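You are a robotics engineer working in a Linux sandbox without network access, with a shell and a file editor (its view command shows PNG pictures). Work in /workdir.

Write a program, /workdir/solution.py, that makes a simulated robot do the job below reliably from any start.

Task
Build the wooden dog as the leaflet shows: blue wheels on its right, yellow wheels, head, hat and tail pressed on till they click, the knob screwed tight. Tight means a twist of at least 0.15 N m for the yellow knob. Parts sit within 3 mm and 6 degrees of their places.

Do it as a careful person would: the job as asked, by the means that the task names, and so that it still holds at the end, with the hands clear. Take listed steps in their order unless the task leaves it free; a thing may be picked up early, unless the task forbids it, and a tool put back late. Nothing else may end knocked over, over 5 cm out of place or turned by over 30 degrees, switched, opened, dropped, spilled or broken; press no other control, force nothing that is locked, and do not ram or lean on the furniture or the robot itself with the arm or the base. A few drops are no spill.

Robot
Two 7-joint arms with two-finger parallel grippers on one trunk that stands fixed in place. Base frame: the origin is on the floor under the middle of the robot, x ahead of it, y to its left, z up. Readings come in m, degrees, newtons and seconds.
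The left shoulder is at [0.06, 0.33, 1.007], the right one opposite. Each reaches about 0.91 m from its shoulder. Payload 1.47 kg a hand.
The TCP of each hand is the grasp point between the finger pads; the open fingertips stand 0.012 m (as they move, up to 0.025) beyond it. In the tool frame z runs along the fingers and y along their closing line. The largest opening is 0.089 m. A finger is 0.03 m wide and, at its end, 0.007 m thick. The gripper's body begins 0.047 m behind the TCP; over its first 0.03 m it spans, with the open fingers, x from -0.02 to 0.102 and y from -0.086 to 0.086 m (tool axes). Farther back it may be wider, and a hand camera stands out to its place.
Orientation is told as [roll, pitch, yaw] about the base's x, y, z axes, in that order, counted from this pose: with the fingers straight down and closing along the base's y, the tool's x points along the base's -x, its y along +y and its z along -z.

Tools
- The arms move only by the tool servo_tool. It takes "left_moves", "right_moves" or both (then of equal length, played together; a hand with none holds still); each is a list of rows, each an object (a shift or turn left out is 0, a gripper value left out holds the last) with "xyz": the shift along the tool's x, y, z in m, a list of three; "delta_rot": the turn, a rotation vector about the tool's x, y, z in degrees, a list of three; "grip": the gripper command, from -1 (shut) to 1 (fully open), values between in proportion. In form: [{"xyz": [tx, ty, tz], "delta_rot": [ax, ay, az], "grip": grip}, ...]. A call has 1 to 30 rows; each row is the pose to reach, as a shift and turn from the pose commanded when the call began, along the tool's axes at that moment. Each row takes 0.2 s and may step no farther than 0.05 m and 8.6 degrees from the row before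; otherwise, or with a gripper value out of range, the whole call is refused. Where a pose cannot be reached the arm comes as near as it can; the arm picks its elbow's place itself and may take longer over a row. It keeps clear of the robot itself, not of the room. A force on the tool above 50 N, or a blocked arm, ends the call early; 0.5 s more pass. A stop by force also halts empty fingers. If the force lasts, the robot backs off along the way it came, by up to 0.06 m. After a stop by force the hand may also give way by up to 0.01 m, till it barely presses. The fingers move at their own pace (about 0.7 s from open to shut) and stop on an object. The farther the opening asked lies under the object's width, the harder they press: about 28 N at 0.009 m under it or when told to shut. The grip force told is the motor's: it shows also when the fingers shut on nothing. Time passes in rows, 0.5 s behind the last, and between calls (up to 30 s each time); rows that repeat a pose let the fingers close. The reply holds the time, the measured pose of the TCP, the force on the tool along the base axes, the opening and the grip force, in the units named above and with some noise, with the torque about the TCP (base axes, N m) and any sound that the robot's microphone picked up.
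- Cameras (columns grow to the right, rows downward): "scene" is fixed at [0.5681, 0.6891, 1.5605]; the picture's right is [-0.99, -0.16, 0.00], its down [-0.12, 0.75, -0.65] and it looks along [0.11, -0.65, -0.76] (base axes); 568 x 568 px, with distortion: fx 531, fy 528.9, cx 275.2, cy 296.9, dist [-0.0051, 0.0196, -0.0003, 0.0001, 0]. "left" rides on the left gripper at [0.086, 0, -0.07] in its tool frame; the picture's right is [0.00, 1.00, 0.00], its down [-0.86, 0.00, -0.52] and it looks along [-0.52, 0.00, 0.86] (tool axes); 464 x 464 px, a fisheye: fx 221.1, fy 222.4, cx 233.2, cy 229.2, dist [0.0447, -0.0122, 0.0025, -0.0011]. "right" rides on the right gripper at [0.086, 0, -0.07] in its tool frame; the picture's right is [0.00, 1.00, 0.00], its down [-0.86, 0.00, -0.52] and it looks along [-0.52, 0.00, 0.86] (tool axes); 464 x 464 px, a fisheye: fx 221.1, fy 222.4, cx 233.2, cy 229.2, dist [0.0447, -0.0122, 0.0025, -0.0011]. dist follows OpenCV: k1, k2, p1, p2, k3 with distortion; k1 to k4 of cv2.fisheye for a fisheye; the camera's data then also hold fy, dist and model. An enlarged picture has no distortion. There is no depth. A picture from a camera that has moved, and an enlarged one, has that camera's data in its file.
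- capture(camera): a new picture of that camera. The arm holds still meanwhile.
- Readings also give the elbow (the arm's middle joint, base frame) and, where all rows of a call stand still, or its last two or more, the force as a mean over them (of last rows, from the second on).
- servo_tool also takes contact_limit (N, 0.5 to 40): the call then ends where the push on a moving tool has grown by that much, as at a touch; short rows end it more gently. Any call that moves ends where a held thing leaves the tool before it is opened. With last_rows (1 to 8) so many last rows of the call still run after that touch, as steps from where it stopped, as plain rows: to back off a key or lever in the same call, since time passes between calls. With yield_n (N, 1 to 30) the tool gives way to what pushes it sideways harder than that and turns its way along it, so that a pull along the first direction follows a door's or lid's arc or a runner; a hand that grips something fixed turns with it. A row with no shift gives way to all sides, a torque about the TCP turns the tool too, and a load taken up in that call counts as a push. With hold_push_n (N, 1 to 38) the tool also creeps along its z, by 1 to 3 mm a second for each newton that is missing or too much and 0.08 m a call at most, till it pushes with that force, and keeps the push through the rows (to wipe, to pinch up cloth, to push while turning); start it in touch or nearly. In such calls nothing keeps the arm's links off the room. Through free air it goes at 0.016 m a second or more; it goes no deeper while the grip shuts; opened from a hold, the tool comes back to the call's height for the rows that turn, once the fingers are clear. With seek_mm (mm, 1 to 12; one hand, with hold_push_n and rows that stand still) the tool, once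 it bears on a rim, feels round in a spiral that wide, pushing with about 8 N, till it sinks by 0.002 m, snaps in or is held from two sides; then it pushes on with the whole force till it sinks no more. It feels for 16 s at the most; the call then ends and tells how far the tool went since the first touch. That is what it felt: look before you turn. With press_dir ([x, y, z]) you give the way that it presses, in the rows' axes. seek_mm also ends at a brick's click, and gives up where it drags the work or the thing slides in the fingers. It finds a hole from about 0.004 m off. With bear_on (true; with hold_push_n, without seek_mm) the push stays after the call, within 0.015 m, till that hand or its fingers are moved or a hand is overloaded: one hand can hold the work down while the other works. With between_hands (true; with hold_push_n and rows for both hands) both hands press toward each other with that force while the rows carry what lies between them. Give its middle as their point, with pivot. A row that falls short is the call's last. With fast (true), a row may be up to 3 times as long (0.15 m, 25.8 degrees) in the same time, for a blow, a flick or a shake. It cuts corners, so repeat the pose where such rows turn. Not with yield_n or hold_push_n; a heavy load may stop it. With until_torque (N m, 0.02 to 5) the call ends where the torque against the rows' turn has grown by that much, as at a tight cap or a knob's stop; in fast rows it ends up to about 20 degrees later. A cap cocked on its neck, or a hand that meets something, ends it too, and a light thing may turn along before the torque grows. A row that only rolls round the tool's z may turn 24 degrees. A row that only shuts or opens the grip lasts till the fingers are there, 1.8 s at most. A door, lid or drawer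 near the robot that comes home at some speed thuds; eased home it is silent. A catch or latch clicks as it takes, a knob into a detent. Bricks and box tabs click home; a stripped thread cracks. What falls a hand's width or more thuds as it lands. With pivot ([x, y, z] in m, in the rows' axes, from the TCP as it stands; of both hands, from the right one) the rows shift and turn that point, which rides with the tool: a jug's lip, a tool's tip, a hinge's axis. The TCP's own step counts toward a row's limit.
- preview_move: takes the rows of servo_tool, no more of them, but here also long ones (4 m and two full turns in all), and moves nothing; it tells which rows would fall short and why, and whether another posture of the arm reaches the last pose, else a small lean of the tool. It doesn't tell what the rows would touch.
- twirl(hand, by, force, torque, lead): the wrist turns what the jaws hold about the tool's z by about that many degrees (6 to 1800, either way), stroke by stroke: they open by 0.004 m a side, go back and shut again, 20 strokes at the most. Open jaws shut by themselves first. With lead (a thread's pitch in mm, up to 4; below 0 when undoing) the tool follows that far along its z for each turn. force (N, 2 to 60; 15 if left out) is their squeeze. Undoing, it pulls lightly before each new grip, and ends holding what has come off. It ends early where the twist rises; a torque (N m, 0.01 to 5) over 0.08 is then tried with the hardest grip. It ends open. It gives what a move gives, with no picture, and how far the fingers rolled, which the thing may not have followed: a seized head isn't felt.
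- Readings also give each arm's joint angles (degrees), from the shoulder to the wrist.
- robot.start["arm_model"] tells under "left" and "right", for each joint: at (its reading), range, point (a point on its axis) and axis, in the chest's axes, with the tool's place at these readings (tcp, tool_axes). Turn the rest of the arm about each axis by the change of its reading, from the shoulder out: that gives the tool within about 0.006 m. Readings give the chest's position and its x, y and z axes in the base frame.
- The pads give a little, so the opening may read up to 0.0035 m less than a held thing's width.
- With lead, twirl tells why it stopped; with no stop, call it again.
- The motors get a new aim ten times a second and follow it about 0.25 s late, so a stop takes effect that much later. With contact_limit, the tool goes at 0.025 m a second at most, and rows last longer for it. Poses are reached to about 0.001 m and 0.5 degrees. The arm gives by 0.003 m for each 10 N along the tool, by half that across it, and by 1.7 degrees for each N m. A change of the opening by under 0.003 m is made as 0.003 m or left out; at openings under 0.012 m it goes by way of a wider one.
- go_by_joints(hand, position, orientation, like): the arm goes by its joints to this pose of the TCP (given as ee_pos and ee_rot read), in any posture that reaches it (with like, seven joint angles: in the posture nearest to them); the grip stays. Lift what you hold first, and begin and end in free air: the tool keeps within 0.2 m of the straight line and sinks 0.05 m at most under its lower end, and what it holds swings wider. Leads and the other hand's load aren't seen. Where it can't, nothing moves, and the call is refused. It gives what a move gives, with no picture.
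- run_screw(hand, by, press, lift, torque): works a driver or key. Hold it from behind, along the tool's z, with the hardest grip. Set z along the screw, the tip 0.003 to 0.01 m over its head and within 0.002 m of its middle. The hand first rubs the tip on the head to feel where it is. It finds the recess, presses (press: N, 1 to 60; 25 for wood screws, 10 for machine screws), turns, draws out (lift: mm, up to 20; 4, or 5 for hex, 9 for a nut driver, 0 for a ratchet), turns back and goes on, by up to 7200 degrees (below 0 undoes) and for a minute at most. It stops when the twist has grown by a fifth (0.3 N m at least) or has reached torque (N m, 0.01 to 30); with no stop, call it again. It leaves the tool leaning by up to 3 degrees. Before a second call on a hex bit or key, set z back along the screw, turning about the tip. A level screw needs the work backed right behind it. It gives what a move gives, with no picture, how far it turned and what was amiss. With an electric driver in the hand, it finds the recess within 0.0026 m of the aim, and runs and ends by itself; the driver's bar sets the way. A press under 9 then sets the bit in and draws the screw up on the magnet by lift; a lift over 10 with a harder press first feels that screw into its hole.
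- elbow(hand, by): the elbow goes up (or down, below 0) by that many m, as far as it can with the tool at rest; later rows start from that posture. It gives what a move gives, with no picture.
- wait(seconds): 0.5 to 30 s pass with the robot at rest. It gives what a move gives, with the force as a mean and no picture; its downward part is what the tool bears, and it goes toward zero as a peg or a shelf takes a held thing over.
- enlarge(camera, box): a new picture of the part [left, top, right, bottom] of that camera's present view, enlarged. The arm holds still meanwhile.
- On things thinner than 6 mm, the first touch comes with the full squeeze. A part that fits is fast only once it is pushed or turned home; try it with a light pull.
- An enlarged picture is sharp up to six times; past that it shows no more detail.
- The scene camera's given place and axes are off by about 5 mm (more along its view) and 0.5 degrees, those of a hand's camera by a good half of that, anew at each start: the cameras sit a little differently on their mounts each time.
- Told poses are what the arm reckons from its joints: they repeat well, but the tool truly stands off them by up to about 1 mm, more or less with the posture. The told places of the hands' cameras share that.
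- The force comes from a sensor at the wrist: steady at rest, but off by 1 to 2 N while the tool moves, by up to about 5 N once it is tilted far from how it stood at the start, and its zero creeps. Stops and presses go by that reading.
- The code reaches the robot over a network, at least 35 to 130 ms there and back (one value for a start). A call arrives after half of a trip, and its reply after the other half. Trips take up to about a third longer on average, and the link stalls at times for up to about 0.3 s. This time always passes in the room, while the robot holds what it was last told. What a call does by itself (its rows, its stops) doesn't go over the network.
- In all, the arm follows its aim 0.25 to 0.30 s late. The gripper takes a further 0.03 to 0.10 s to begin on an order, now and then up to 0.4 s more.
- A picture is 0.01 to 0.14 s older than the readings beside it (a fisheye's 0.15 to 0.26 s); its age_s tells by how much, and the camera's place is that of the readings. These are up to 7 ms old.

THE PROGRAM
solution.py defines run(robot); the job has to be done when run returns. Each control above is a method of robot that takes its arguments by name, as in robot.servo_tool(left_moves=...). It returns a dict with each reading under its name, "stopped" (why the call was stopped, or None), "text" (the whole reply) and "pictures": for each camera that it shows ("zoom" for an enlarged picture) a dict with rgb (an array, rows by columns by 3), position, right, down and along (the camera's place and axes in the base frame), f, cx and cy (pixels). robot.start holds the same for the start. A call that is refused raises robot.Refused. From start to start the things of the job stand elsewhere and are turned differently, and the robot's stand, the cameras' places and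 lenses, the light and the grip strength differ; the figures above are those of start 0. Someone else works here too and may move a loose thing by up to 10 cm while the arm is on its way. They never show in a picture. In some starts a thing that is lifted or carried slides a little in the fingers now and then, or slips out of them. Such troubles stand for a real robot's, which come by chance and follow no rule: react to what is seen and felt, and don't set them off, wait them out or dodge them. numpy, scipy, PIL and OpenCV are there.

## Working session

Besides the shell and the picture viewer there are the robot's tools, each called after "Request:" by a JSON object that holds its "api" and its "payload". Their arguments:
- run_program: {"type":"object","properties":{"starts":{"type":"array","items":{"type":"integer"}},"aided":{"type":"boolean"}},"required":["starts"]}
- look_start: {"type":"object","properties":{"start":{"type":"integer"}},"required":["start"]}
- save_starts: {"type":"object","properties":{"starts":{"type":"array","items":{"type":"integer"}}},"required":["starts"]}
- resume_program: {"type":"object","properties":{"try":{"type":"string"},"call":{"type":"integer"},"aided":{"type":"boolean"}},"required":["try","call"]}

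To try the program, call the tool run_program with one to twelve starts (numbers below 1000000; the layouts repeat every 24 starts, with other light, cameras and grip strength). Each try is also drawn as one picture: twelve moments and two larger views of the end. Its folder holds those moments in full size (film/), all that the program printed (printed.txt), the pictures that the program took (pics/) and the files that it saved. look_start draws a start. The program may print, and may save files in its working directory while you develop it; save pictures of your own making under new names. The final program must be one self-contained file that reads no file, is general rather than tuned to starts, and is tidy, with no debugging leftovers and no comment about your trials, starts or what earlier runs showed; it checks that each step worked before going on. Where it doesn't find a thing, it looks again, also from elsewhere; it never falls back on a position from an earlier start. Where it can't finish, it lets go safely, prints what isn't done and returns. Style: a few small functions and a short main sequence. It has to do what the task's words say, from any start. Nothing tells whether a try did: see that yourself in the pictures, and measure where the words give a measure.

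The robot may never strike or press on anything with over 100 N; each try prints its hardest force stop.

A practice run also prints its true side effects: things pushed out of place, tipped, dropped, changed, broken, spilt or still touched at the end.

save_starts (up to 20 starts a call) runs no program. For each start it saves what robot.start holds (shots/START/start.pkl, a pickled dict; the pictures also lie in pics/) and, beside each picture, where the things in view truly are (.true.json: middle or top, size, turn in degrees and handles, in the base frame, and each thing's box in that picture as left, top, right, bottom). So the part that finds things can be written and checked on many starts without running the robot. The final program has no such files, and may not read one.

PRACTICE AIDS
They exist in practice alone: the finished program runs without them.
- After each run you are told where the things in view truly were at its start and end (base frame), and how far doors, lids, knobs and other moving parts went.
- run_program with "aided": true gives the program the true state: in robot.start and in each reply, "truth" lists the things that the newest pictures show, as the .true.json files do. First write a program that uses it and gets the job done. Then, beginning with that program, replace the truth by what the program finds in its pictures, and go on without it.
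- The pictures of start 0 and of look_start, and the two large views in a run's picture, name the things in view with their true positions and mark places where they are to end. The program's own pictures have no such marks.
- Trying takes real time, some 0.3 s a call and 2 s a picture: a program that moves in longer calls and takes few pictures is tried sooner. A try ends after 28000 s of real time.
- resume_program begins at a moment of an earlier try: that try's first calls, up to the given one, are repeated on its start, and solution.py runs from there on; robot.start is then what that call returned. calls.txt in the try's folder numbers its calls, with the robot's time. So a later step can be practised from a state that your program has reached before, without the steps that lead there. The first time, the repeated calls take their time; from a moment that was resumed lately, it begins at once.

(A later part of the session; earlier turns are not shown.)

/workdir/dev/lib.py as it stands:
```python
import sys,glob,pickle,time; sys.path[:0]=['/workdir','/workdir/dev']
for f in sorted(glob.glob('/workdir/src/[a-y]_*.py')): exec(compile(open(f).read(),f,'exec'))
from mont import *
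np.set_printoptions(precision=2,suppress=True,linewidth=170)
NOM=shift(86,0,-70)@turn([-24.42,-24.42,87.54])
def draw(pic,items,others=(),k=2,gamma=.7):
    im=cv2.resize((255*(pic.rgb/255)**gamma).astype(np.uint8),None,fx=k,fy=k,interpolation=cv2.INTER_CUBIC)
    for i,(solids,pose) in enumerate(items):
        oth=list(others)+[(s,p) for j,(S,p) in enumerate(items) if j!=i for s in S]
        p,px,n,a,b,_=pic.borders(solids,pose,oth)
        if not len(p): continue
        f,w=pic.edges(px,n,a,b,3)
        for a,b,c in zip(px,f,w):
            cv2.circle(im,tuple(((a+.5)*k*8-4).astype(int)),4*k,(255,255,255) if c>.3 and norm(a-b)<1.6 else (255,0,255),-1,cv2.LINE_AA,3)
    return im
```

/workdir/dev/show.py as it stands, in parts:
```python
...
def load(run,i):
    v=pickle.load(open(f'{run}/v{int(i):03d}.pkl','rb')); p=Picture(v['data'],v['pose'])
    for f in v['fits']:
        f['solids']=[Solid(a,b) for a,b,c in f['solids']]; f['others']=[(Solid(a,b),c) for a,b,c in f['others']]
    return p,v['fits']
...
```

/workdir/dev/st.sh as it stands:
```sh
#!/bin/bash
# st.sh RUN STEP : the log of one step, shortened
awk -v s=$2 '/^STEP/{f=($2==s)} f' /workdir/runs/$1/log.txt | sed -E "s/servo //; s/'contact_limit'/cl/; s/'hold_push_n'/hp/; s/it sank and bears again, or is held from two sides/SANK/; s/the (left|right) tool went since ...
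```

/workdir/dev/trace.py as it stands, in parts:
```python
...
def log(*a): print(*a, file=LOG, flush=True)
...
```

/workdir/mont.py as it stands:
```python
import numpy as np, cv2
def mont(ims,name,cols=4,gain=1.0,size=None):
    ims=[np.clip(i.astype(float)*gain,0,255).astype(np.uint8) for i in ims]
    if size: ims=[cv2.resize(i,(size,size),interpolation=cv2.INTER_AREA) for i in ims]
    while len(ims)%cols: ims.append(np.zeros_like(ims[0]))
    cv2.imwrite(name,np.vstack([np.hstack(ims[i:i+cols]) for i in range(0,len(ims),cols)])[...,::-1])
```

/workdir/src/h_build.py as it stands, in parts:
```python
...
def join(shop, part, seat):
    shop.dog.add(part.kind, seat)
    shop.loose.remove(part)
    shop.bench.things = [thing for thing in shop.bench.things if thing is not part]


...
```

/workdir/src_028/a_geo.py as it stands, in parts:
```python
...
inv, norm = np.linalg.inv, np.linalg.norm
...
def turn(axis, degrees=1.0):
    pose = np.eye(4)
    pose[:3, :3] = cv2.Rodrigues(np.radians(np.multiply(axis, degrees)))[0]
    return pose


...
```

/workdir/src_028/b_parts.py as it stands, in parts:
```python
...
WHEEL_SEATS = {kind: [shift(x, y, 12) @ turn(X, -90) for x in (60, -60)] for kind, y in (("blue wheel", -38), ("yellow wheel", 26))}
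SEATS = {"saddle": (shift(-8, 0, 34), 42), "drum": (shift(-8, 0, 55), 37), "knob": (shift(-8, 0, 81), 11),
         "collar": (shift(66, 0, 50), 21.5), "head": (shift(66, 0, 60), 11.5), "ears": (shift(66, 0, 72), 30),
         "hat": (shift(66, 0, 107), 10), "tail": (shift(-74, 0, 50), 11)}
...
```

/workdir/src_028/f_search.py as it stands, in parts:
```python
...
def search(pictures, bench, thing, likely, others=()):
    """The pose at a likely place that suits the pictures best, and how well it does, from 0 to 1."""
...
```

```bash
cd /workdir; bash dev/st.sh 028_start64 1 200 | sed -n '22,75p'; python dev/taps.py '028_*' | tail -30
```

```text
 PICK body right lean 60 -> 5 w8 tcp [-8.   11.93 83.89] to [639.42 -56.13 683.86] [-0.    0.82  0.57]
 #99 t199 r {cl: 6} [593.3 -63.8 789.4] F [-0.1, 0.1, 0.3] w19.1 g0  
 #101 t202 r {cl: 15} [616.3 -64.  795.3] F [0.4, -0.5, 3.3] w7.9 g28  
 #102 t203 r {cl: 15} [638.5 -63.5 795.5] F [0.6, -1.1, 4.5] w7.9 g28  
 #103 t205 r {cl: 15} [661.1 -63.4 789.6] F [-0.5, -0.6, 6.0] w7.9 g28  
 #104 t207 r {cl: 15} [680.1 -63.6 777.4] F [0.4, -0.5, 6.0] w7.9 g28  
 #105 t208 r {cl: 15} [693.1 -63.8 760.8] F [1.8, 0.0, 5.4] w7.7 g28  
 #106 t210 r {cl: 15} [700.8 -64.2 741.1] F [-1.3, 0.1, 5.8] w7.7 g28  
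 #111 t218 r {cl: 6} [627.4 -55.6 799.5] F [0.0, 0.1, 0.3] w20.0 g0  
 v13 search body 0.90 [625.54 -55.88 729.14] up [ 0.  1. -0.]
 #116 t226 r {cl: 6} [627.4 -56.3 799.1] F [0.0, 0.1, 0.1] w20.0 g0  
 v14 search body 0.89 [625.83 -55.8  729.08] up [ 0.  1. -0.]
 PICK body left lean 15 -> 15 w50 tcp [19.01 17.23 25.  ] to [655.36 456.07 743.08] [0. 1. 0.]
 #124 t247 l {cl: 6} [650.8 -37.4 746.3] F [-0.1, 0.0, -0.5] w62.5 g0  
 v15 fit blue 3 share 1.00 at [642.35 397.46 705.09] moved [-0.78  0.77  0.09 -0.09  0.03 -0.13]
 v16 fit blue 3 share 0.98 at [642.87 515.9  705.2 ] moved [-0.74  0.32  0.2   0.14  0.05  0.81]
 #136 t268 l {cl: 6} [630.2 438.4 830.3] F [-0.1, -0.5, -3.2] w49.9 g27  
 v17 fit red 9 share 0.99 at [655.2  456.53 813.05] moved [ 0.57 -0.13  0.   -0.27  0.11  0.04]
 #140 t272 l {cl: 3} [629.2 437.9 823.7] F [-0.2, -0.3, -2.9] w49.9 g28  
 #145 t279 l {cl: 5} [629.7 438.  809.7] F [0.0, -0.3, -2.1] w49.9 g28 13: TOUCH 
 #146 t282 l {hp: 10, 'seek_mm': 3} [630.1 436.5 802.2] F [0.0, -0.5, -1.1] w49.9 g27 3: SANK : [-0.0002, -0.0013, -0.0066]
 #147 t283 l {cl: 3} [630.1 436.5 802.1] F [0.3, -0.5, -1.9] w49.9 g28 3: TOUCH 
 #148 t290 l {hp: 12, 'seek_mm': 3} [632.8 435.3 795.8] F [0.1, -0.1, -3.3] w49.9 g28 3: SANK : [0.0021, -0.0018, -0.0061]
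 #149 t292 l {cl: 3} [633.6 435.4 791.3] F [0.1, -0.5, -2.8] w49.9 g29 6: TOUCH 
 #150 t296 l {hp: 14, 'seek_mm': 3} [636.7 430.1 777.3] F [0.3, -0.6, -2.1] w49.9 g28 3: SANK : [0.0018, -0.0048, -0.0128]
 #151 t297 l {cl: 3} [636.8 430.3 777.3] F [0.3, -0.7, -2.4] w49.9 g28 2: TOUCH 
 v18 fit blue 3 share 0.11 at [645.57 396.77 705.  ] moved [ 3.22 -0.7   0.   -0.01 -0.    1.07]
MISHAP the blue wheel is not where it should be
 #157 t309 l {cl: 3} [534.6 438.9 840.8] F [-0.1, -0.3, -2.7] w49.9 g28  
 #158 t314 l {cl: 3} [534.7 438.3 781.9] F [0.1, -0.1, -2.7] w49.9 g29  
 #159 t317 l {cl: 3} [535.  438.1 754.6] F [-0.2, -0.3, -3.1] w49.9 g28 12: TOUCH 
 v19 search body 0.91 [561.61 456.03 728.64] up [-0.  1. -0.]
 v19 search head 0.85 [ 577.6  -179.05  727.83] up [ 0. -1.  0.]
 v19 search saddle 0.89 [ 614.03 -396.97  710.01] up [0. 0. 1.]
 v19 search blue wheel 0.87 [660.84 420.68 704.96] up [-0.  0.  1.]
 v19 search blue wheel 0.86 [647.37 526.28 705.22] up [0. 0. 1.]
 v19 search yellow wheel 0.86 [643.48 195.72 709.87] up [0. 0. 1.]
 v19 search yellow wheel 0.84 [659.26 120.85 709.87] up [ 0. -0.  1.]
 v19 search drum 0.69 [ 610.7  -571.29  704.98] up [ 0. -0.  1.]
 v19 search ears 0.77 [ 741.32 -272.54  709.81] up [-0. -0.  1.]
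 v19 search collar 0.84 [708.33 299.96 709.92] up [-0.  0.  1.]
 v19 search knob 0.84 [ 694.65 -497.37  709.99] up [0. 0. 1.]
 v19 search hat 0.72 [ 751.94 -389.97  709.97] up [0. 0. 1.]
 v19 search tail 0.78 [793.33 243.86 721.74] up [-0.99  0.   -0.1 ]
 v23 search blue wheel 0.94 [645.95 525.44 705.18] up [0. 0. 1.]
 PICK blue wheel left lean 15 -> 15 w8 tcp [-3.44 -0.92 57.3 ] to [701. 516. 705.] [-0. -0.  1.]
 #185 t376 l {cl: 6} [642.5 524.7 762.9] F [0.1, -0.3, -0.1] w20.5 g0  
 #189 t380 l {cl: 6} [697.  514.8 786.9] F [-0.2, -0.3, -0.4] w7.9 g28  
 v24 fit blue 3 share 0.99 at [700.41 515.87 729.36] moved [ 0.21  0.03 -0.34  0.1  -0.41 -0.02]
 #193 t385 l {cl: 4} [697.9 515.7 767.4] F [0.0, -0.2, -0.2] w7.9 g28  
 #198 t391 l {cl: 3} [697.4 515.  762.9] F [0.2, 0.3, 0.0] w7.9 g28 8: TOUCH 
 v25 search blue wheel 0.95 [659.55 420.07 705.18] up [0. 0. 1.]
 PICK blue wheel left lean 15 -> 15 w8 tcp [-3.44 -0.92 57.3 ] to [701. 396. 705.] [-0. -0.  1.]
 #208 t406 l {cl: 6} [656.  419.2 762.5] F [-0.2, -0.4, 0.1] w19.6 g0  
66 tail  L15 0.0~ =T1.2/0deg click
67 tail  L0 0.0 0.6 0.9 1.0 -0.5 SEEK(1.4,-10.1) click =T0.4/0deg
68 tail  L0 0.0 -0.4 -0.2 -10.0 =T1.5/0deg click
69 tail  L0 0.0 0.1 0.1 0.1 -9.5~ =T1.8/1deg click
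70 tail  L15 0.0 1.6 -0.2 SEEK(2.1,-7.7) =T1.7/0deg click
71 tail  L0 0.0 0.7 0.7 -1.4 SEEK(0.8,-10.5) click =T0.7/0deg
60 yellow  L0 0.0 =T2.8/0deg click
60 yellow  L0 0.0 =T2.1/0deg click
61 yellow  L0 0.0 0.6 1.0 0.6 1.0 1.0 0.9 -6.4 =T2.9/0deg click
61 yellow  L0 0.0 =T2.3/0deg click
62 yellow  L0 0.0 =T2.5/1deg click
62 yellow  L0 0.0 =T2.1/1deg click
63 yellow  L0 0.0 0.7 0.8 0.7 0.7 0.7 0.7 -6.7 =T3.2/0deg click
63 yellow  L0 0.0 =T2.3/0deg click
64 yellow  L0 0.0 0.9 1.2 1.5 1.3 1.4 1.4 0.2 SEEK(0.6,-7.3) =T2.5/1deg click
64 yellow  L0 0.0 =T2.2/1deg click
65 yellow  L0 0.0 0.7 0.3 1.1 0.8 1.1 1.2 -6.7 =T2.8/1deg click
65 yellow  L0 0.0 0.4 0.4 -7.6~ =T2.2/0deg click
66 yellow  L0 0.0 =T2.8/0deg click
66 yellow  L0 0.0 =T2.3/0deg click
67 yellow  L0 0.0 1.6 1.4 1.4 1.0 1.4 1.4 -6.5 =T3.0/1deg click
67 yellow  L0 0.0 =T2.1/0deg click
68 yellow  L0 0.0 =T2.4/1deg click
68 yellow  L0 0.0 =T2.1/0deg click
69 yellow  L0 0.0 =T2.5/1deg click
69 yellow  L0 0.0 1.0 0.9 0.6 0.0 SEEK(0.7,-7.0) =T2.8/1deg click
70 yellow  L0 0.0 1.0 1.1 1.3 1.1 -6.3 =T2.7/1deg click
70 yellow  L0 0.0 1.0 0.5 -6.8 =T2.0/0deg click
71 yellow  L0 0.0 =T2.5/1deg click
71 yellow  L0 0.0 =T2.3/0deg click
```

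```bash
cd /workdir; bash dev/st.sh 028_start68 7 220 | grep -v search | sed -n '5,40p'; bash dev/st.sh 028_start60 13 220 | grep -v search | head -40
```

```text
MISHAP the grip on the knob missed
 PICK knob right lean 45 -> 45 w28 tcp [-6.9  -6.9  30.65] to [605.25 318.58 802.76] [0. 0. 1.]
 #373 t688 r {cl: 6} [ 635.2 -309.2  740.7] F [-0.4, 0.2, 0.0] w40.0 g0  
 #376 t696 r  [603.2 216.5 841.4] F [-0.1, -0.2, -0.3] w27.6 g28  right hand out of reach, approached as far as the arm can: row 5 (row 5: the arm is stretched; short by 0.023 m and 1.0 degrees)
 #377 t697 r  [603.1 217.8 842.6] F [-0.2, 0.0, 0.2] w27.6 g28  right hand out of reach, approached as far as the arm can: row 1 (row 1: the arm is stretched; short by 0.031 m and 1.0 degrees)
 #378 t698 r  [602.  216.2 863.8] F [-0.2, 0.3, -0.3] w27.6 g28  right hand out of reach, approached as far as the arm can: row 2 (row 2: the arm is stretched; short by 0.008 m and 0.0 degrees)
 REFUSED go_by_joints it found no way there; nothing moved
MISHAP the right arm found no way: it found no way there; nothing moved
 #381 t702 r  [600.8 214.6 876. ] F [-0.1, -0.1, 0.1] w27.6 g28  right hand out of reach, approached as far as the arm can: row 2 (row 2: the arm is stretched; short by 0.016 m and 0.0 degrees)
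 #384 t706 r {cl: 6} [604.9 129.7 760.2] F [-0.1, 0.3, 0.1] w27.6 g28  
 v50 fit yellow 1 share 0.62 at [612.2  136.19 730.68] moved [ 0.25 -0.04  0.94  0.01 -0.13  0.01]
 v50 fit yellow 1 share 0.62 at [611.82 135.96 732.19] moved [ 0.67 -0.11  2.46 -0.08 -1.86 -0.18]
 #388 t711 r {cl: 4} [605.  129.8 740.6] F [-0.4, -0.1, 0.1] w27.6 g28  
 #393 t717 r {cl: 3} [604.1 129.3 735.4] F [-0.1, -0.2, 0.9] w27.6 g28 8: TOUCH 
 UNWOUND right
 #418 t785 l {cl: 6} [592.2 148.4 799.6] F [-0.2, -0.4, 0.9] w88.8 g0  
 PICK knob left lean 0 -> 0 w28 tcp [ 0.    0.   28.29] to [604.47 319.01 802.81] [0. 0. 1.]
 #424 t797 l {cl: 6} [610.9 136.6 733.6] F [-0.2, -0.3, 0.1] w38.8 g0  
 v56 fit red 28 share 0.83 at [604.27 327.02 721.5 ] moved [-0.34 -0.14 -0.5   0.21  0.02 -0.09]
 v57 fit yellow 1 share 0.91 at [604.33 318.57 826.22] moved [-0.03  0.18  0.62  0.27 -0.83 -0.02]
 #434 t809 l {cl: 3} [603.9 318.1 843.8] F [-0.1, -0.4, -0.2] w27.6 g28  
 #439 t815 l {cl: 5} [604.  318.9 837.8] F [-0.3, -0.2, 0.4] w27.6 g28 8: TOUCH 
 v58 fit red 28 share 0.84 at [604.45 327.09 721.52] moved [ 0.17  0.16 -0.48  0.21  0.01  0.1 ]
 v59 fit yellow 1 share 0.87 at [604.38 319.04 810.01] moved [-0.08  0.27  1.82 -0.6  -0.19 -0.29]
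 SEATED knob True [-0.    0.29  7.52 -0.63 -0.03 -0.28]
STEP 13 putting the tail on call 614
 PICK tail left lean 0 -> 0 w48 tcp [-17.01  -9.66  24.6 ] to [636.   223.29 721.8 ] [-0.99  0.   -0.1 ]
 #623 t1318 l {cl: 6} [730.3 362.2 736.1] F [-0.1, -1.3, 0.1] w60.5 g0  
 v83 fit red 2 share 0.90 at [636.3  223.49 745.85] moved [-0.03 -0.72 -0.84 -2.95  2.23  2.54]
 #630 t1330 l {cl: 4} [646.7 249.4 740.1] F [0.1, -1.3, 0.1] w49.1 g28  
 #635 t1336 l {cl: 3} [647.1 249.4 735.3] F [0.3, -1.2, 0.8] w49.1 g28 8: TOUCH 
 PICK tail left lean 66 -> 30 w20 tcp [-19.16   0.    24.18] to [652. 184. 717.] [0. 0. 1.]
 #645 t1360 l {cl: 6} [632.4 250.6 738.6] F [0.7, -1.1, -0.5] w32.0 g0  
 v85 fit red 2 share 0.82 at [651.63 184.69 741.71] moved [ 0.34  0.21 -0.18  1.15 -0.42 -0.02]
 #653 t1372 l {cl: 4} [642.5 168.1 746.1] F [-1.0, -1.2, -0.2] w20.0 g28  
 #658 t1379 l {cl: 3} [642.6 167.5 739.3] F [-1.1, -1.3, 0.0] w20.0 g28 10: TOUCH 
 PICK tail left lean 30 -> 31 w20 tcp [-1.15  4.28 32.68] to [ 707.56 -113.19  767.63] [ 0.01 -0.01  1.  ]
 #669 t1399 l {cl: 6} [648.1 186.4 743.1] F [-0.4, -0.5, -0.3] w32.0 g0  
 #671 t1404 l  [ 702.4 -103.8  854.4] F [-0.3, 0.0, -0.1] w20.0 g28  left hand out of reach, approached as far as the arm can: row 15 (row 15: joint 1 at its end (1 is at the shoulder); short by 0.008 m and 0.0 degrees)
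 #672 t1405 l  [ 703.  -103.5  854. ] F [-0.2, -0.5, -0.4] w20.0 g28  left hand out of reach, approached as far as the arm can: row 1 (row 1: joint 1 at its end (1 is at the shoulder); short by 0.008 m and 0.0 degrees)
 joints left [ 175.1  -88.2  -87.8   69.7 -107.9   67.7   37.4]
 #673 t1406 l  [ 702.8 -103.7  853.8] F [-0.4, -0.7, -0.4] w20.0 g28  left hand out of reach, approached as far as the arm can: row 1 (row 1: joint 1 at its end (1 is at the shoulder); short by 0.008 m and 0.0 degrees)
 #674 t1407 l  [ 703.7 -103.1  854.2] F [-0.2, -0.6, -0.2] w20.0 g28  left hand out of reach, approached as far as the arm can: row 1 (row 1: joint 1 at its end (1 is at the shoulder); short by 0.007 m and 0.0 degrees)
 #675 t1408 l  [ 703.6 -103.1  854.3] F [-0.1, -0.5, -0.2] w20.0 g28  left hand out of reach, approached as far as the arm can: row 1 (row 1: joint 1 at its end (1 is at the shoulder); short by 0.008 m and 1.0 degrees)
 #676 t1408 l  [ 703.6 -103.1  854.3] F [-0.1, -0.4, -0.4] w20.0 g28  left hand out of reach, approached as far as the arm can: row 1 (row 1: joint 1 at its end (1 is at the shoulder); short by 0.008 m and 1.0 degrees)
MISHAP the left arm fell short
 #677 t1409 l  [ 704.8 -102.4  876.4] F [-0.3, -0.4, -0.5] w20.0 g27  left hand out of reach, approached as far as the arm can: row 2 (row 2: joint 1 at its end (1 is at the shoulder); short by 0.006 m and 0.0 degrees)
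 joints left [ 168.   -84.4  -97.8   92.7 -110.7   63.6   57.6]
 #680 t1415 l {cl: 6} [ 599.7 -117.9  763.1] F [-0.3, -0.4, -0.4] w20.0 g28  
 v87 fit red 2 share 0.81 at [ 603.56 -119.93  730.16] moved [ 0.56 -0.03 -0.52 -0.12  1.27 -0.  ]
 #684 t1420 l {cl: 4} [ 601.8 -118.2  743.3] F [-0.1, -0.3, -0.2] w20.0 g28  
 #689 t1426 l {cl: 3} [ 601.8 -118.7  738.1] F [-0.2, -0.4, 0.1] w20.0 g28 8: TOUCH 
 PICK tail right lean 0 -> 1 w20 tcp [ 0.    0.   28.49] to [ 708.09 -114.    767.92] [0.01 0.   1.  ]
 #718 t1504 r {cl: 6} [ 605.9 -120.6  732.9] F [0.8, -0.4, 0.2] w32.0 g0  
 #722 t1509 r {cl: 6} [ 707.6 -114.4  818.9] F [0.7, -0.8, 0.3] w19.6 g28  
 v93 fit red 43 share 0.66 at [671.25 -48.9  716.55] moved [-1.24  0.5  -0.45  0.08  0.15  0.06]
 v94 fit red 2 share 0.89 at [ 707.13 -113.94  791.96] moved [ 0.77 -0.05  1.35 -0.21 -0.36  0.01]
 #728 t1516 r {cl: 3} [ 708.  -113.3  807.6] F [0.8, -0.4, 0.5] w19.6 g28  
 #733 t1522 r {cl: 5} [ 708.7 -114.2  804.7] F [0.9, -0.6, 1.0] w19.6 g28 6: TOUCH 
 #738 t1528 r {cl: 5} [ 710.1 -113.7  804.9] F [0.6, -0.7, 1.0] w19.6 g28 6: TOUCH 
 #743 t1534 r {cl: 5} [ 709.8 -112.6  804. ] F [0.8, -0.5, 0.4] w19.6 g28 7: TOUCH 
 #744 t1537 r {hp: 10, 'seek_mm': 3} [ 710.1 -111.5  793.6] F [0.8, -0.4, 1.0] w19.6 g28 3: SANK : [0.0002, 0.001, -0.0009] | heard: snap
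 #745 t1538 r {cl: 3} [ 710.2 -111.6  793.6] F [1.0, -0.5, 1.2] w19.6 g28 3: TOUCH 
 v95 fit red 43 share 0.75 at [671.74 -49.13 716.29] moved [ 0.42 -0.19 -0.71 -0.04 -0.2   3.2 ]
 v96 fit red 2 share 1.00 at [ 710.81 -111.64  767.74] moved [-0.32 -0.   -0.72  0.05 -0.22 -0.35]
```

```bash
cd /workdir; for r in runs/021_* runs/027_* runs/028_*; do echo "$(basename $r) $(awk '/^STEP/{f=($2==1)} f' $r/log.txt | grep -A200 'fit blue 3.*' | awk '/fit red 9/{s=$0; out=""; on=1} on{out=out"\n"$0} END{print out}' | grep -E "fit red 9|limit': 5|seek|limit': 3" | sed -E "s/.*fit red 9 share (\S+) at.*moved/fit \1/; s/.*seek_mm': 3\} \[ *\S+ +\S+ +([0-9.]+) *\].*touch: (\[[^]]*\]).*/SEEK\1\2/; s/.*limit': ([35])\} \[ *\S+ +\S+ +([0-9.]+) *\].*TOUCH.*/T\1:\2/; s/.*limit': ([35])\} \[ *\S+ +\S+ +([0-9.]+) *\].*/-\1:\2/; s/ +/ /g" | tr '\n' ' ' | cut -c1-250)"; done
```

```text
021_start24 fit 0.87 [-0.45 0.07 -0.91 -0.11 0.65 -0.09] -3:824.6 T5:810.9 SEEK761.[-0.0006, 0.0035, -0.0001] -3:760.9 
021_start25 fit 0.98 [-0.18 0.07 -0.48 0.39 -3.85 0.02] -3:823.6 T5:811.6 SEEK804.7[-0.0012, 0.003, -0.0068] T3:795.7 SEEK785.8[-0.0006, 0.0048, -0.0063] T3:785.3 T3:831.9 T3:767.9 
021_start27 fit 0.82 [-1.24 0.12 -0.13 -0.19 0.37 -0.12] -3:823.5 -5:793.8 -5:764.3 T5:762.6 
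021_start39 fit 0.93 [-0.16 -0.15 -0.19 0.02 0.61 0.01] -3:824. T5:811.9 SEEK760.5[-0.0005, -0.0026, -0.0509] -3:760.5 
021_start40 fit 0.94 [ 1.21 0.11 0.62 -0.32 0.41 0.29] -3:823.7 -5:794.5 -5:765.3 -5:760.9 
021_start41 fit 0.95 [ 0.44 -0.05 -0.43 0.09 -0.01 -0.16] -3:823.7 -5:793.8 -5:764.2 -5:761.1 
021_start42 fit 0.97 [-0.74 -0.17 0.7 -0.02 0.14 -0.29] -3:822.6 -5:793.9 -5:763.6 -5:759.7 
021_start43 fit 0.93 [ 0.36 -0.06 -0.22 -0.19 0.8 0.05] -3:823.9 T5:811.4 SEEK780.[-0.0007, -0.0027, -0.0312] T3:779.6 SEEK759.7[0.0009, 0.0021, -0.0186] T3:759.7 
021_start44 fit 0.94 [-0.31 -0.1 -0.43 -0.07 0.48 -0.1 ] -3:823.2 -5:794.2 -5:764.8 -5:761.7 
021_start45 fit 0.93 [-0.27 -0.05 0.12 0.18 0.19 -0.06] -3:822.6 T5:810. SEEK759.[-0.0022, -0.0021, -0.0001] -3:759.2 
021_start46 fit 0.99 [ 0.25 -0.15 -0.98 -0.12 -0.02 -0.47] -3:824.8 -5:795.4 -5:765.6 T5:761.6 
021_start47 fit 0.95 [-0.43 -0.06 -4.4 0.21 2.69 -0.09] -3:826.4 -5:797. -5:766.8 -5:764. 
027_start48 fit 0.10 [-0.27 -0.01 5.12 -0.11 -5.7 0.74] -3:841.4 T3:817.8 T3:763.1 T3:762.3 T3:762.1 T3:767.8 T3:767.8 T3:762.7 T3:761.6 
027_start49 fit 0.92 [ 0.06 -0.12 0.32 -0.16 -0.22 -0.1 ] -3:822.9 -5:793.7 -5:764. -5:760. 
027_start50 fit 0.95 [ 0.8 -0.05 0.22 -0.47 0.29 -0.13] -3:824. T5:809.8 SEEK760.3[-0.0026, -0.0007, 0.0] -3:760.2 
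027_start51 fit 0.99 [-0.01 0.05 -0.72 0.37 0.02 0.22] -3:822.7 -5:794. -5:764.1 -5:760.5 
027_start52 fit 0.93 [ 0.35 -0.12 0.36 -0.08 -0.25 -0.05] -3:828.4 -5:798.4 -5:768.6 -5:765.5 
027_start53 
027_start54 fit 0.88 [-0.8 -0.24 -0.29 -0.18 0.55 -0.09] -3:829.1 -5:799. -5:769.6 -5:765.6 
027_start55 fit 0.97 [ 0.29 -0.07 0.61 0.06 -0.15 -0.14] -3:822.9 T5:811.4 SEEK760.8[-0.001, 0.0008, -0.0504] T3:760.8 
027_start56 fit 0.91 [-1.16 -0. 0.17 -0.34 0.21 -0.22] -3:823.9 T5:811.3 SEEK760.2[-0.0021, -0.0006, -0.0513] T3:760.2 
027_start57 fit 0.97 [-0.24 -0.06 -4.13 -0.07 3.63 0.02] -3:826.7 -5:797.5 -5:768.4 -5:764.3 
027_start58 fit 0.92 [-0.61 0.07 0.47 -0.09 1.1 0.08] -3:823.4 T5:811.8 SEEK811.5[0.001, 0.0015, 0.0002] T3:810.5 SEEK787.4[-0.0001, 0.0015, -0.0211] T3:786.4 SEEK760.3[-0.0008, -0.0012, -0.0245] T3:760.2 
027_start59 fit 0.95 [-1.08 -0.06 0.08 0.45 0.51 0.21] -3:824.3 -5:795.6 -5:765.7 -5:761.4 
028_start60 fit 0.93 [ 0.19 -0.08 0.56 -0.33 -0.03 -0. ] -3:823.3 -5:793.3 -5:762.7 -5:760. 
028_start61 fit 0.95 [ 0.4 -0.07 0.34 -0.28 0.16 -0.23] -3:823.5 -5:793.9 -5:763.8 -5:760.6 
028_start62 fit 0.94 [ 0.32 -0.12 0.21 0.18 0.12 0.02] -3:823.5 -5:794.6 -5:764.6 -5:760.3 
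028_start63 fit 0.94 [-0.53 0. -0.31 -0.26 0.45 0.34] -3:824. -5:795. -5:765.6 -5:761.2 
028_start64 fit 0.92 [-0.05 0. 0.11 -0.25 0.5 0.16] -3:822.9 T5:811.1 SEEK801.5[-0.0019, 0.0044, -0.0095] T3:800.9 SEEK775.3[0.0008, 0.0043, -0.0124] T3:775.1 SEEK758.9[0.0014, -0.004, -0.0158] T3:758.9 
028_start65 fit 0.92 [-0.32 0.01 -0.22 0.4 0.49 0.05] -3:823.2 -5:792.7 -5:763.1 -5:760.2 
028_start66 fit 0.98 [-0.42 -0.09 -0.02 0.27 -0.09 0.11] -3:823.1 -5:794.2 -5:764.4 -5:760.2 
028_start67 fit 0.97 [ 0.3 -0.09 -0.69 0.11 0.04 -0.12] -3:823.3 -5:793.5 -5:763.9 -5:761.1 
028_start68 fit 0.94 [-0. -0.14 -0.51 -0.23 0.6 -0.19] -3:823.7 -5:794.1 -5:764.4 -5:761.3 
028_start69 fit 0.95 [ 0.05 -0.05 -0.83 -0.16 0.91 0.23] -3:824.1 -5:794.3 -5:764.6 -5:761.9 
028_start70 fit 0.98 [ 1.08 -0.03 0.67 -0.2 -0.5 -0.29] -3:823.2 -5:792.9 -5:764.4 -5:759.8 
028_start71 fit 0.92 [ 0.7 0.04 0.22 -0.31 -0.44 0.07] -3:824.4 T5:812.1 SEEK760.9[-0.0006, -0.0023, -0.0512] T3:760.9 
```

```bash
cd /workdir; python dev/taps.py '028_*' | grep -v yellow | cut -c1-130; for r in runs/021_* runs/028_*; do awk '/^STEP/{f=($2==1)} f' $r/log.txt | grep -B4 -A3 'fit red 9' | grep -E "fit blue|limit': 5" | tail -3 | python3 -c "
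import sys,re,math
L=sys.stdin.read().strip().split('\n')
try:
  P=[list(map(float,re.search(r'at \[(.*?)\]',l)[1].split())) for l in L[:2]]; print('%.1f%s'%(math.dist(P[0][:2],P[1][:2])-120,'T' if 'TOUCH' in L[2] else ''),end=' ')
except Exception as e: print('?',end=' ')"; done
```

```text
60 body  L0 0.0~ -30.6~ -33.3~
61 body  L0 0.0~ -30.1~ -33.3~
62 body  L0 0.0~ -30.0~ -34.3~
63 body  L0 0.0~ -29.4~ -33.8~
64 body  L15 0.0 SEEK(1.6,-7.5) SEEK(4.1,-13.9) SEEK(10.6,-32.4) !the blue wheel is not w
64 body  L0 0.0 SEEK(4.4,-9.6) SEEK(8.4,-35.8) SEEK(4.4,-52.2)
65 body  L0 0.0~ -29.6~ -32.5~
66 body  L15 0.0~ -29.8~ -34.0~
67 body  L15 0.0~ -29.6~ -32.4~
68 body  L0 0.0~ -29.7~ -32.8~
69 body  L0 0.0~ -29.7~ -32.4~
70 body  L15 0.0~ -28.5~ -33.1~
71 body  L0 0.0 SEEK(2.0,-51.2)
60 collar  L1 0.0~ =T0.3/1deg
61 collar  L1 0.0~ =T0.1/1deg
62 collar  L0 0.0~ =T0.0/1deg
63 collar  L0 0.0~ =T0.2/1deg
64 collar  L0 0.0~ =T0.1/1deg
65 collar  L0 0.0~ =T0.1/1deg
66 collar  L0 0.0~ =T0.3/1deg
67 collar  L0 0.0~ =T-0.1/1deg
68 collar  L0 0.0~ =T0.0/1deg
69 collar  L0 0.0~ =T0.5/1deg
70 collar  L0 0.0~ =T0.1/1deg
71 collar  L0 0.0~ =T-0.0/1deg
60 drum  L15 0.0~ -10.2~ =T0.0/0deg
61 drum  L0 0.0~ -11.4~ =T-0.4/1deg
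62 drum  L30 0.0~ -10.2~ =T0.5/0deg
63 drum  L45 0.0~ -9.5~ =T0.2/0deg
64 drum  L0 0.0~ -10.9~ =T0.2/1deg
65 drum  L0 0.0~ -10.6~ =T-0.2/1deg
66 drum  L0 0.0~ -10.4~ =T0.1/1deg
67 drum  L15 0.0~ -11.5~ =T0.4/0deg
68 drum  L45 0.0~ -10.3~ =T0.4/0deg
69 drum  L15 0.0~ -9.0~ =T-0.1/0deg
70 drum  L0 0.0~ -10.4~ =T0.1/0deg
71 drum  L0 0.0~ -9.6~ =T-0.1/0deg
60 ears  L1 0.0 SEEK(0.1,-14.4) =T-0.6/1deg
61 ears  L0 0.0~ -3.9~ =T-0.2/1deg
62 ears  L0 0.0~ -3.2~ =T-0.4/0deg
63 ears  L0 0.0~ -2.8~ =T-0.2/1deg
64 ears  L0 0.0~ -3.1~ =T0.7/1deg
65 ears  L15 0.0 SEEK(5.2,-7.8) =T-3.1/2deg
66 ears  L0 0.0 SEEK(1.5,-14.0) =T0.6/0deg
67 ears  L45 0.0~ -4.0~ =T0.6/1deg
68 ears  L0 0.0~ -4.3~ =T-0.5/1deg
69 ears  L15 0.0~ -4.6~ =T0.1/1deg
70 ears  L1 0.0~ -4.7~ =T-0.1/1deg
71 ears  L0 0.0~ -3.2~ =T0.3/1deg
60 hat  L16 0.0~ =T2.0/1deg click
61 hat  L15 0.0 1.2 1.1 0.8 1.1 -7.9~ =T2.6/2deg click
62 hat  L45 0.0~ =T3.2/0deg click
63 hat  L30 0.0~ =T2.2/3deg click
64 hat  L15 0.0 0.5 0.5 -0.3 SEEK(0.9,-9.9) click =T1.5/2deg
65 hat  L0 0.0 -0.3 -1.2 SEEK(1.3,-10.0) =T2.5/1deg click
66 hat  L0 0.0~ =T1.3/1deg click
67 hat  L30 0.0 1.1 1.1 0.2 SEEK(1.9,-8.8) click =T1.9/3deg
68 hat  L45 0.0 =T3.1/0deg click
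69 hat  L15 0.0 0.1 0.2 0.0 -1.1 SEEK(1.2,-9.8) click =T1.7/2deg
70 hat  L16 0.0 0.9 0.5 -0.4 SEEK(0.5,-8.6) click =T1.5/2deg
71 hat  L15 0.0 -0.1 0.2 0.8 0.9 0.9 0.9 0.8 0.9 0.2 SEEK(3.3,-6.9) =T2.2/2deg click
60 head  L0 0.0~ =T1.2/0deg click
61 head  L15 0.0~ =T1.3/1deg click
62 head  L0 0.0 =T1.8/1deg click
63 head  L0 0.0~ =T1.4/1deg click !the ears is not where i
64 head  L0 0.0 2.4 2.5 -8.4~ =T2.4/1deg click
65 head  L1 0.0 1.0 1.3 2.3 2.2 -8.6~ =T1.6/1deg click
66 head  L0 0.0~ =T1.1/1deg click
67 head  L1 0.0~ =T1.6/1deg click
68 head  L0 0.0~ =T1.5/0deg click
69 head  L0 0.0 =T1.5/0deg click
70 head  L1 0.0~ =T1.3/1deg click
71 head  L15 0.0 =T1.4/1deg click
60 knob  L15 0.0 =T7.4/1deg =T0.6/1deg
61 knob  L15 0.0 =T7.5/1deg =T0.4/1deg
62 knob  L29 0.0 =T8.2/1deg =T0.9/1deg
63 knob  L45 0.0 =T7.1/0deg =T-0.6/1deg
64 knob  L15 0.0 =T7.3/1deg =T0.4/1deg
65 knob  L0 0.0 =T8.3/1deg =T0.3/0deg
66 knob  L0 0.0 =T7.8/1deg =T0.4/0deg
67 knob  L0 0.0 =T7.7/0deg =T0.5/0deg
68 knob  L0 0.0 =T7.5/1deg =T0.3/0deg
69 knob  L15 0.0 =T7.2/1deg =T0.5/1deg
70 knob  L30 0.0 =T7.1/1deg =T0.4/1deg
71 knob  L15 0.0 =T6.9/1deg =T-0.2/0deg
60 saddle  L15 0.0~ -17.3~ =T-1.1/0deg
61 saddle  L0 0.0~ -14.7~ =T-0.3/0deg
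62 saddle  L30 0.0~ -16.1~ =T-0.7/1deg
63 saddle  L45 0.0~ -16.2~ =T-0.3/1deg
64 saddle  L0 0.0~ -15.9~ =T0.1/1deg
65 saddle  L0 0.0~ -15.8~ =T-0.2/1deg
66 saddle  L1 0.0~ -16.8~ =T-0.6/0deg
67 saddle  L0 0.0~ -16.2~ =T-0.5/0deg
68 saddle  L30 0.0~ -17.4~ =T-0.8/1deg
69 saddle  L15 0.0~ -16.9~ =T-0.9/0deg
70 saddle  L0 0.0~ -16.0~ =T-0.6/0deg
71 saddle  L30 0.0~ -14.8~ =T-0.1/0deg
60 tail  L1 0.0 0.2 -0.7 SEEK(3.0,-11.1) click =T1.3/0deg
61 tail  L0 0.0 1.4 1.2 -0.1 SEEK(0.7,-9.8) click =T0.4/0deg
62 tail  L0 0.0 0.4 0.1 -9.7~ =T1.4/1deg click
63 tail  L0 0.0 0.7 0.7 0.7 0.8 -9.1~ =T1.9/0deg click
64 tail  L30 0.0 SEEK(1.0,-9.4) click =T0.4/0deg
65 tail  L0 0.0 0.8 0.9 -0.8 SEEK(0.7,-10.0) click =T0.3/0deg
66 tail  L15 0.0~ =T1.2/0deg click
67 tail  L0 0.0 0.6 0.9 1.0 -0.5 SEEK(1.4,-10.1) click =T0.4/0deg
68 tail  L0 0.0 -0.4 -0.2 -10.0 =T1.5/0deg click
69 tail  L0 0.0 0.1 0.1 0.1 -9.5~ =T1.8/1deg click
70 tail  L15 0.0 1.6 -0.2 SEEK(2.1,-7.7) =T1.7/0deg click
71 tail  L0 0.0 0.7 0.7 -1.4 SEEK(0.8,-10.5) click =T0.7/0deg
-0.5T 0.4T ? -1.0T ? ? ? -0.2T ? -0.6T ? ? ? ? ? ? -0.7T ? ? ? ? ? ? 1.0T 
```

```bash
cd /workdir; cat > /tmp/p.py <<'EOF'
import re,glob,math,numpy as np
for r in sorted(glob.glob('/workdir/runs/02[178]_*')):
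    L=open(r+'/log.txt').read().split('STEP 2')[0].split('\n')
    for i,l in enumerate(L):
        if "limit': 5" in l and any('fit red 9' in x for x in L[i-2:i]) and "limit': 3" in L[i-1]:
            W=[x for x in L[max(i-9,0):i] if 'fit blue 3' in x][-2:]
            if len(W)<2: continue
            P=[np.array(re.search(r'at \[(.*?)\]',x)[1].split(),float) for x in W]
            pos=lambda x:np.array(re.search(r'\} \[(.*?)\]',x)[1].split(),float)
            fit=[x for x in L[i-3:i] if 'fit red 9' in x][-1]; B=np.array(re.search(r'at \[(.*?)\]',fit)[1].split(),float)
            at=[x for x in L[i-5:i] if "limit': 6" in x]
            u=(P[0]-P[1])[:2]/120; mid=(P[0]+P[1])[:2]/2; n=np.array([u[1],-u[0]]); 
            if not at: continue
            body=B[:2]+pos(l)[:2]-pos(at[-1])[:2]; d=body-mid; n*=np.sign(n@d)
            print(r[-11:],'T' if 'TOUCH' in l and pos(l)[2]>800 else '-','spacing %.1f'%(math.dist(P[0][:2],P[1][:2])-120),'along %.1f across %.1f'%(d@u,d@n-12), 'u',u.round(1))
EOF
python /tmp/p.py
```

```text
021_start24 T spacing -0.5 along 0.9 across 0.4 u [ 1.  -0.3]
021_start25 T spacing 0.6 along -0.1 across 0.7 u [-0. -1.]
021_start25 T spacing 0.4 along 1.5 across 0.9 u [-0.1 -1. ]
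021_start27 - spacing 0.2 along -0.3 across -0.6 u [1. 0.]
021_start39 T spacing -1.0 along -0.5 across 0.8 u [ 0. -1.]
021_start40 - spacing -0.5 along 0.4 across -0.4 u [ 0. -1.]
021_start41 - spacing 0.9 along -0.5 across -0.5 u [-0. -1.]
021_start42 - spacing -0.7 along 0.2 across -0.3 u [-0. -1.]
021_start43 T spacing -0.2 along 0.2 across 1.6 u [ 0. -1.]
021_start44 - spacing -0.2 along 1.0 across -0.1 u [ 0. -1.]
021_start45 T spacing -0.6 along -0.1 across -0.5 u [ 0. -1.]
021_start46 - spacing -0.0 along 0.9 across 1.3 u [ 0. -1.]
021_start47 - spacing -0.6 along 1.5 across 0.2 u [-0. -1.]
027_start50 T spacing 0.6 along 0.2 across 0.1 u [0. 1.]
027_start54 - spacing 0.6 along 0.0 across -0.1 u [ 0.3 -1. ]
027_start55 T spacing -0.2 along -0.0 across -0.5 u [0. 1.]
027_start59 - spacing -0.5 along -0.4 across -0.7 u [ 0. -1.]
028_start60 - spacing 0.4 along -0.1 across -0.1 u [-0. -1.]
028_start61 - spacing 0.5 along 0.4 across -0.2 u [-0. -1.]
028_start62 - spacing -0.4 along 0.5 across -0.1 u [ 0. -1.]
028_start63 - spacing 1.1 along -0.0 across 0.4 u [ 0. -1.]
028_start64 T spacing -1.6 along 0.5 across -0.1 u [-0. -1.]
028_start64 T spacing -0.7 along 0.8 across -0.2 u [0. 1.]
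028_start65 - spacing -0.2 along -0.2 across 0.2 u [-0. -1.]
028_start66 - spacing 0.2 along -506.0 across 54.7 u [ 0. -1.]
028_start67 - spacing -0.0 along 0.5 across 0.2 u [-0. -1.]
028_start68 - spacing -0.6 along -0.2 across -0.7 u [-0. -1.]
028_start69 - spacing -0.1 along -0.8 across 0.0 u [ 0. -1.]
028_start70 - spacing 1.8 along 0.1 across -0.4 u [-0. -1.]
028_start71 T spacing 1.0 along -0.1 across -0.1 u [ 0. -1.]
```

```bash
cd /workdir; cat > /tmp/p.py <<'EOF'
exec(open('/workdir/dev/lib.py').read())
import re
np.set_printoptions(precision=1,suppress=True)
for step,kind in ((2,'y1'),(3,'y2'),(12,'hat'),(13,'tail')):
  for r in sorted(glob.glob('/workdir/runs/028_*')):
    L=open(r+'/log.txt').read().split('STEP %d '%step)[1].split('STEP')[0].split('\n')
    st=pickle.load(open(r+'/s%02d.pkl'%step,'rb'))
    i=[i for i,l in enumerate(L) if "limit': 5" in l][0]
    fits=[int(re.search(r'v(\d+)',l)[1]) for l in L[:i] if ' fit ' in l]; vp=fits[-1]; vd=vp-1
    V=pickle.load(open(r+'/v%03d.pkl'%vp,'rb')); D=pickle.load(open(r+'/v%03d.pkl'%vd,'rb'))['fits'][0]['pose']
    side=re.search(r'servo (\w)',L[i])[1]; A=V['pose']@inv(np.array(st['mounts'][side=='r'])); P=V['fits'][0]['pose']
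    seat=SEATS[kind][0] if kind in SEATS else WHEEL_SEATS['yellow wheel'][step-2]
    G=D@seat; pos=lambda x:np.array(re.search(r'\} \[(.*?)\]',x)[1].split(),float)
    # tool offset once the part is levelled
    R=turn(np.degrees(np.cross(P[:3,2],G[:3,2])))[:3,:3]; off=R@(P[:3,3]-A[:3,3])
    taps=[pos(l)+off-G[:3,3] for l in L[i:] if "limit': 5" in l or 'seek' in l]
    print(kind,r[-2:],side,'toolx',A[:2,0],'first',taps[0][:2],'last',taps[-1][:2],len(taps),'seek' if 'seek' in ''.join(L) else '', 'prev',taps[-2][:2] if 'seek' in ''.join(L) else '')
EOF
python /tmp/p.py
```

```text
y1 60 l toolx [1.  0.3] first [ 0.2 -0.5] last [ 0.2 -0.5] 1  prev 
y1 61 l toolx [0.9 0.5] first [0.5 0.5] last [0.7 0.3] 8  prev 
y1 62 l toolx [1.  0.3] first [0.3 0.2] last [0.3 0.2] 1  prev 
y1 63 l toolx [1.  0.3] first [1.  0.4] last [0.9 0.2] 8  prev 
y1 64 l toolx [1.  0.3] first [ 0.  -0.2] last [-0.3 -0.7] 9 seek prev [0.8 0.3]
y1 65 l toolx [1.  0.3] first [0.3 0.2] last [0.5 0.2] 8  prev 
y1 66 l toolx [1.  0.3] first [0.7 0.2] last [0.7 0.2] 1  prev 
y1 67 l toolx [1.  0.3] first [-0.4  0.4] last [0.7 0. ] 8  prev 
y1 68 l toolx [1.  0.2] first [0.8 0.1] last [0.8 0.1] 1  prev 
y1 69 l toolx [1.  0.3] first [0.6 0.1] last [0.6 0.1] 1  prev 
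y1 70 l toolx [ 1. -0.] first [0.4 0.1] last [-0.1 -1.1] 6  prev 
y1 71 l toolx [0.9 0.5] first [0.1 0.5] last [0.1 0.5] 1  prev 
y2 60 l toolx [1.  0.3] first [0.5 0.3] last [0.5 0.3] 1  prev 
y2 61 l toolx [0.9 0.5] first [0.4 0.3] last [0.4 0.3] 1  prev 
y2 62 l toolx [1.  0.3] first [0.7 0.5] last [0.7 0.5] 1  prev 
y2 63 l toolx [0.8 0.5] first [0.3 0.6] last [0.3 0.6] 1  prev 
y2 64 l toolx [1. 0.] first [ 0.9 -0.2] last [ 0.9 -0.2] 1  prev 
y2 65 l toolx [0.9 0.5] first [0.6 0.5] last [-0.7  1.4] 4  prev 
y2 66 l toolx [1.  0.3] first [0.4 0.3] last [0.4 0.3] 1  prev 
y2 67 l toolx [0.9 0.5] first [0.4 0.6] last [0.4 0.6] 1  prev 
y2 68 l toolx [1.  0.3] first [0.7 0.3] last [0.7 0.3] 1  prev 
y2 69 l toolx [0.9 0.5] first [0.1 0.7] last [0.2 0. ] 6 seek prev [-1.1  0.5]
y2 70 l toolx [1.  0.3] first [0.5 0.3] last [-0.1  1.2] 4  prev 
y2 71 l toolx [0.9 0.5] first [0.3 0.4] last [0.3 0.4] 1  prev 
hat 60 r toolx [0.8 0.5] first [ 0.2 -0. ] last [ 0.2 -0. ] 1  prev 
hat 61 r toolx [0.8 0.5] first [0.  0.1] last [-0.2 -1.3] 6  prev 
hat 62 r toolx [0.5 0.5] first [-0.2  0.5] last [-0.2  0.5] 1  prev 
hat 63 r toolx [0.6 0.6] first [0.1 0.2] last [0.1 0.2] 1  prev 
hat 64 r toolx [0.8 0.5] first [-0.5  0.5] last [0.1 1.2] 5 seek prev [-0.3  1.7]
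hat 65 r toolx [0.9 0.5] first [0.5 1.1] last [1.7 1.6] 4 seek prev [1.  0.5]
hat 66 r toolx [0.9 0.5] first [0.9 0.4] last [0.9 0.4] 1  prev 
hat 67 r toolx [0.6 0.6] first [0.5 0.1] last [0.1 2. ] 5 seek prev [-0.1  1.3]
hat 68 l toolx [ 0.7 -0. ] first [ 0.1 -0.3] last [ 0.1 -0.3] 1  prev 
hat 69 r toolx [0.8 0.5] first [ 0.3 -0. ] last [-0.9  0.3] 6 seek prev [-0.8  0.5]
hat 70 r toolx [0.8 0.5] first [0.5 0.9] last [0.5 1.4] 5 seek prev [-0.5  1.8]
hat 71 r toolx [0.7 0.7] first [0.2 0.4] last [2.3 3. ] 11 seek prev [2.6 2.2]
tail 60 r toolx [ 1.  -0.3] first [ 0.6 -0.4] last [2.  2.3] 4 seek prev [1.7 1.2]
tail 61 l toolx [ 1.  -0.3] first [-0.2 -0.4] last [ 0.4 -0.1] 5 seek prev [-0.6  1. ]
tail 62 l toolx [ 1.  -0.3] first [-0.  -0.7] last [-1.4  1. ] 4  prev 
tail 63 l toolx [1. 0.] first [-0.2 -0.8] last [-0.8 -1.7] 6  prev 
tail 64 r toolx [0.8 0.4] first [0.5 0.4] last [1.5 0.5] 2 seek prev [0.5 0.4]
tail 65 l toolx [ 1.  -0.2] first [ 0.3 -0.7] last [-0.2 -0.2] 5 seek prev [-0.4  0.5]
tail 66 r toolx [0.9 0.2] first [0.  0.4] last [0.  0.4] 1  prev 
tail 67 l toolx [1.  0.3] first [-0.  0.] last [-1.4 -0.2] 6 seek prev [-1.7 -0.1]
tail 68 l toolx [ 1. -0.] first [ 0.3 -0.5] last [-1.2  0.9] 4  prev 
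tail 69 l toolx [ 0.9 -0.5] first [ 1.3 -0.8] last [-1.8  0. ] 5  prev 
tail 70 r toolx [0.9 0.2] first [0.4 0.2] last [1.9 1.6] 4 seek prev [1.2 0.9]
tail 71 l toolx [ 0.9 -0.5] first [ 0.4 -0.6] last [-0.2 -0. ] 5 seek prev [-0.8  0.9]
```

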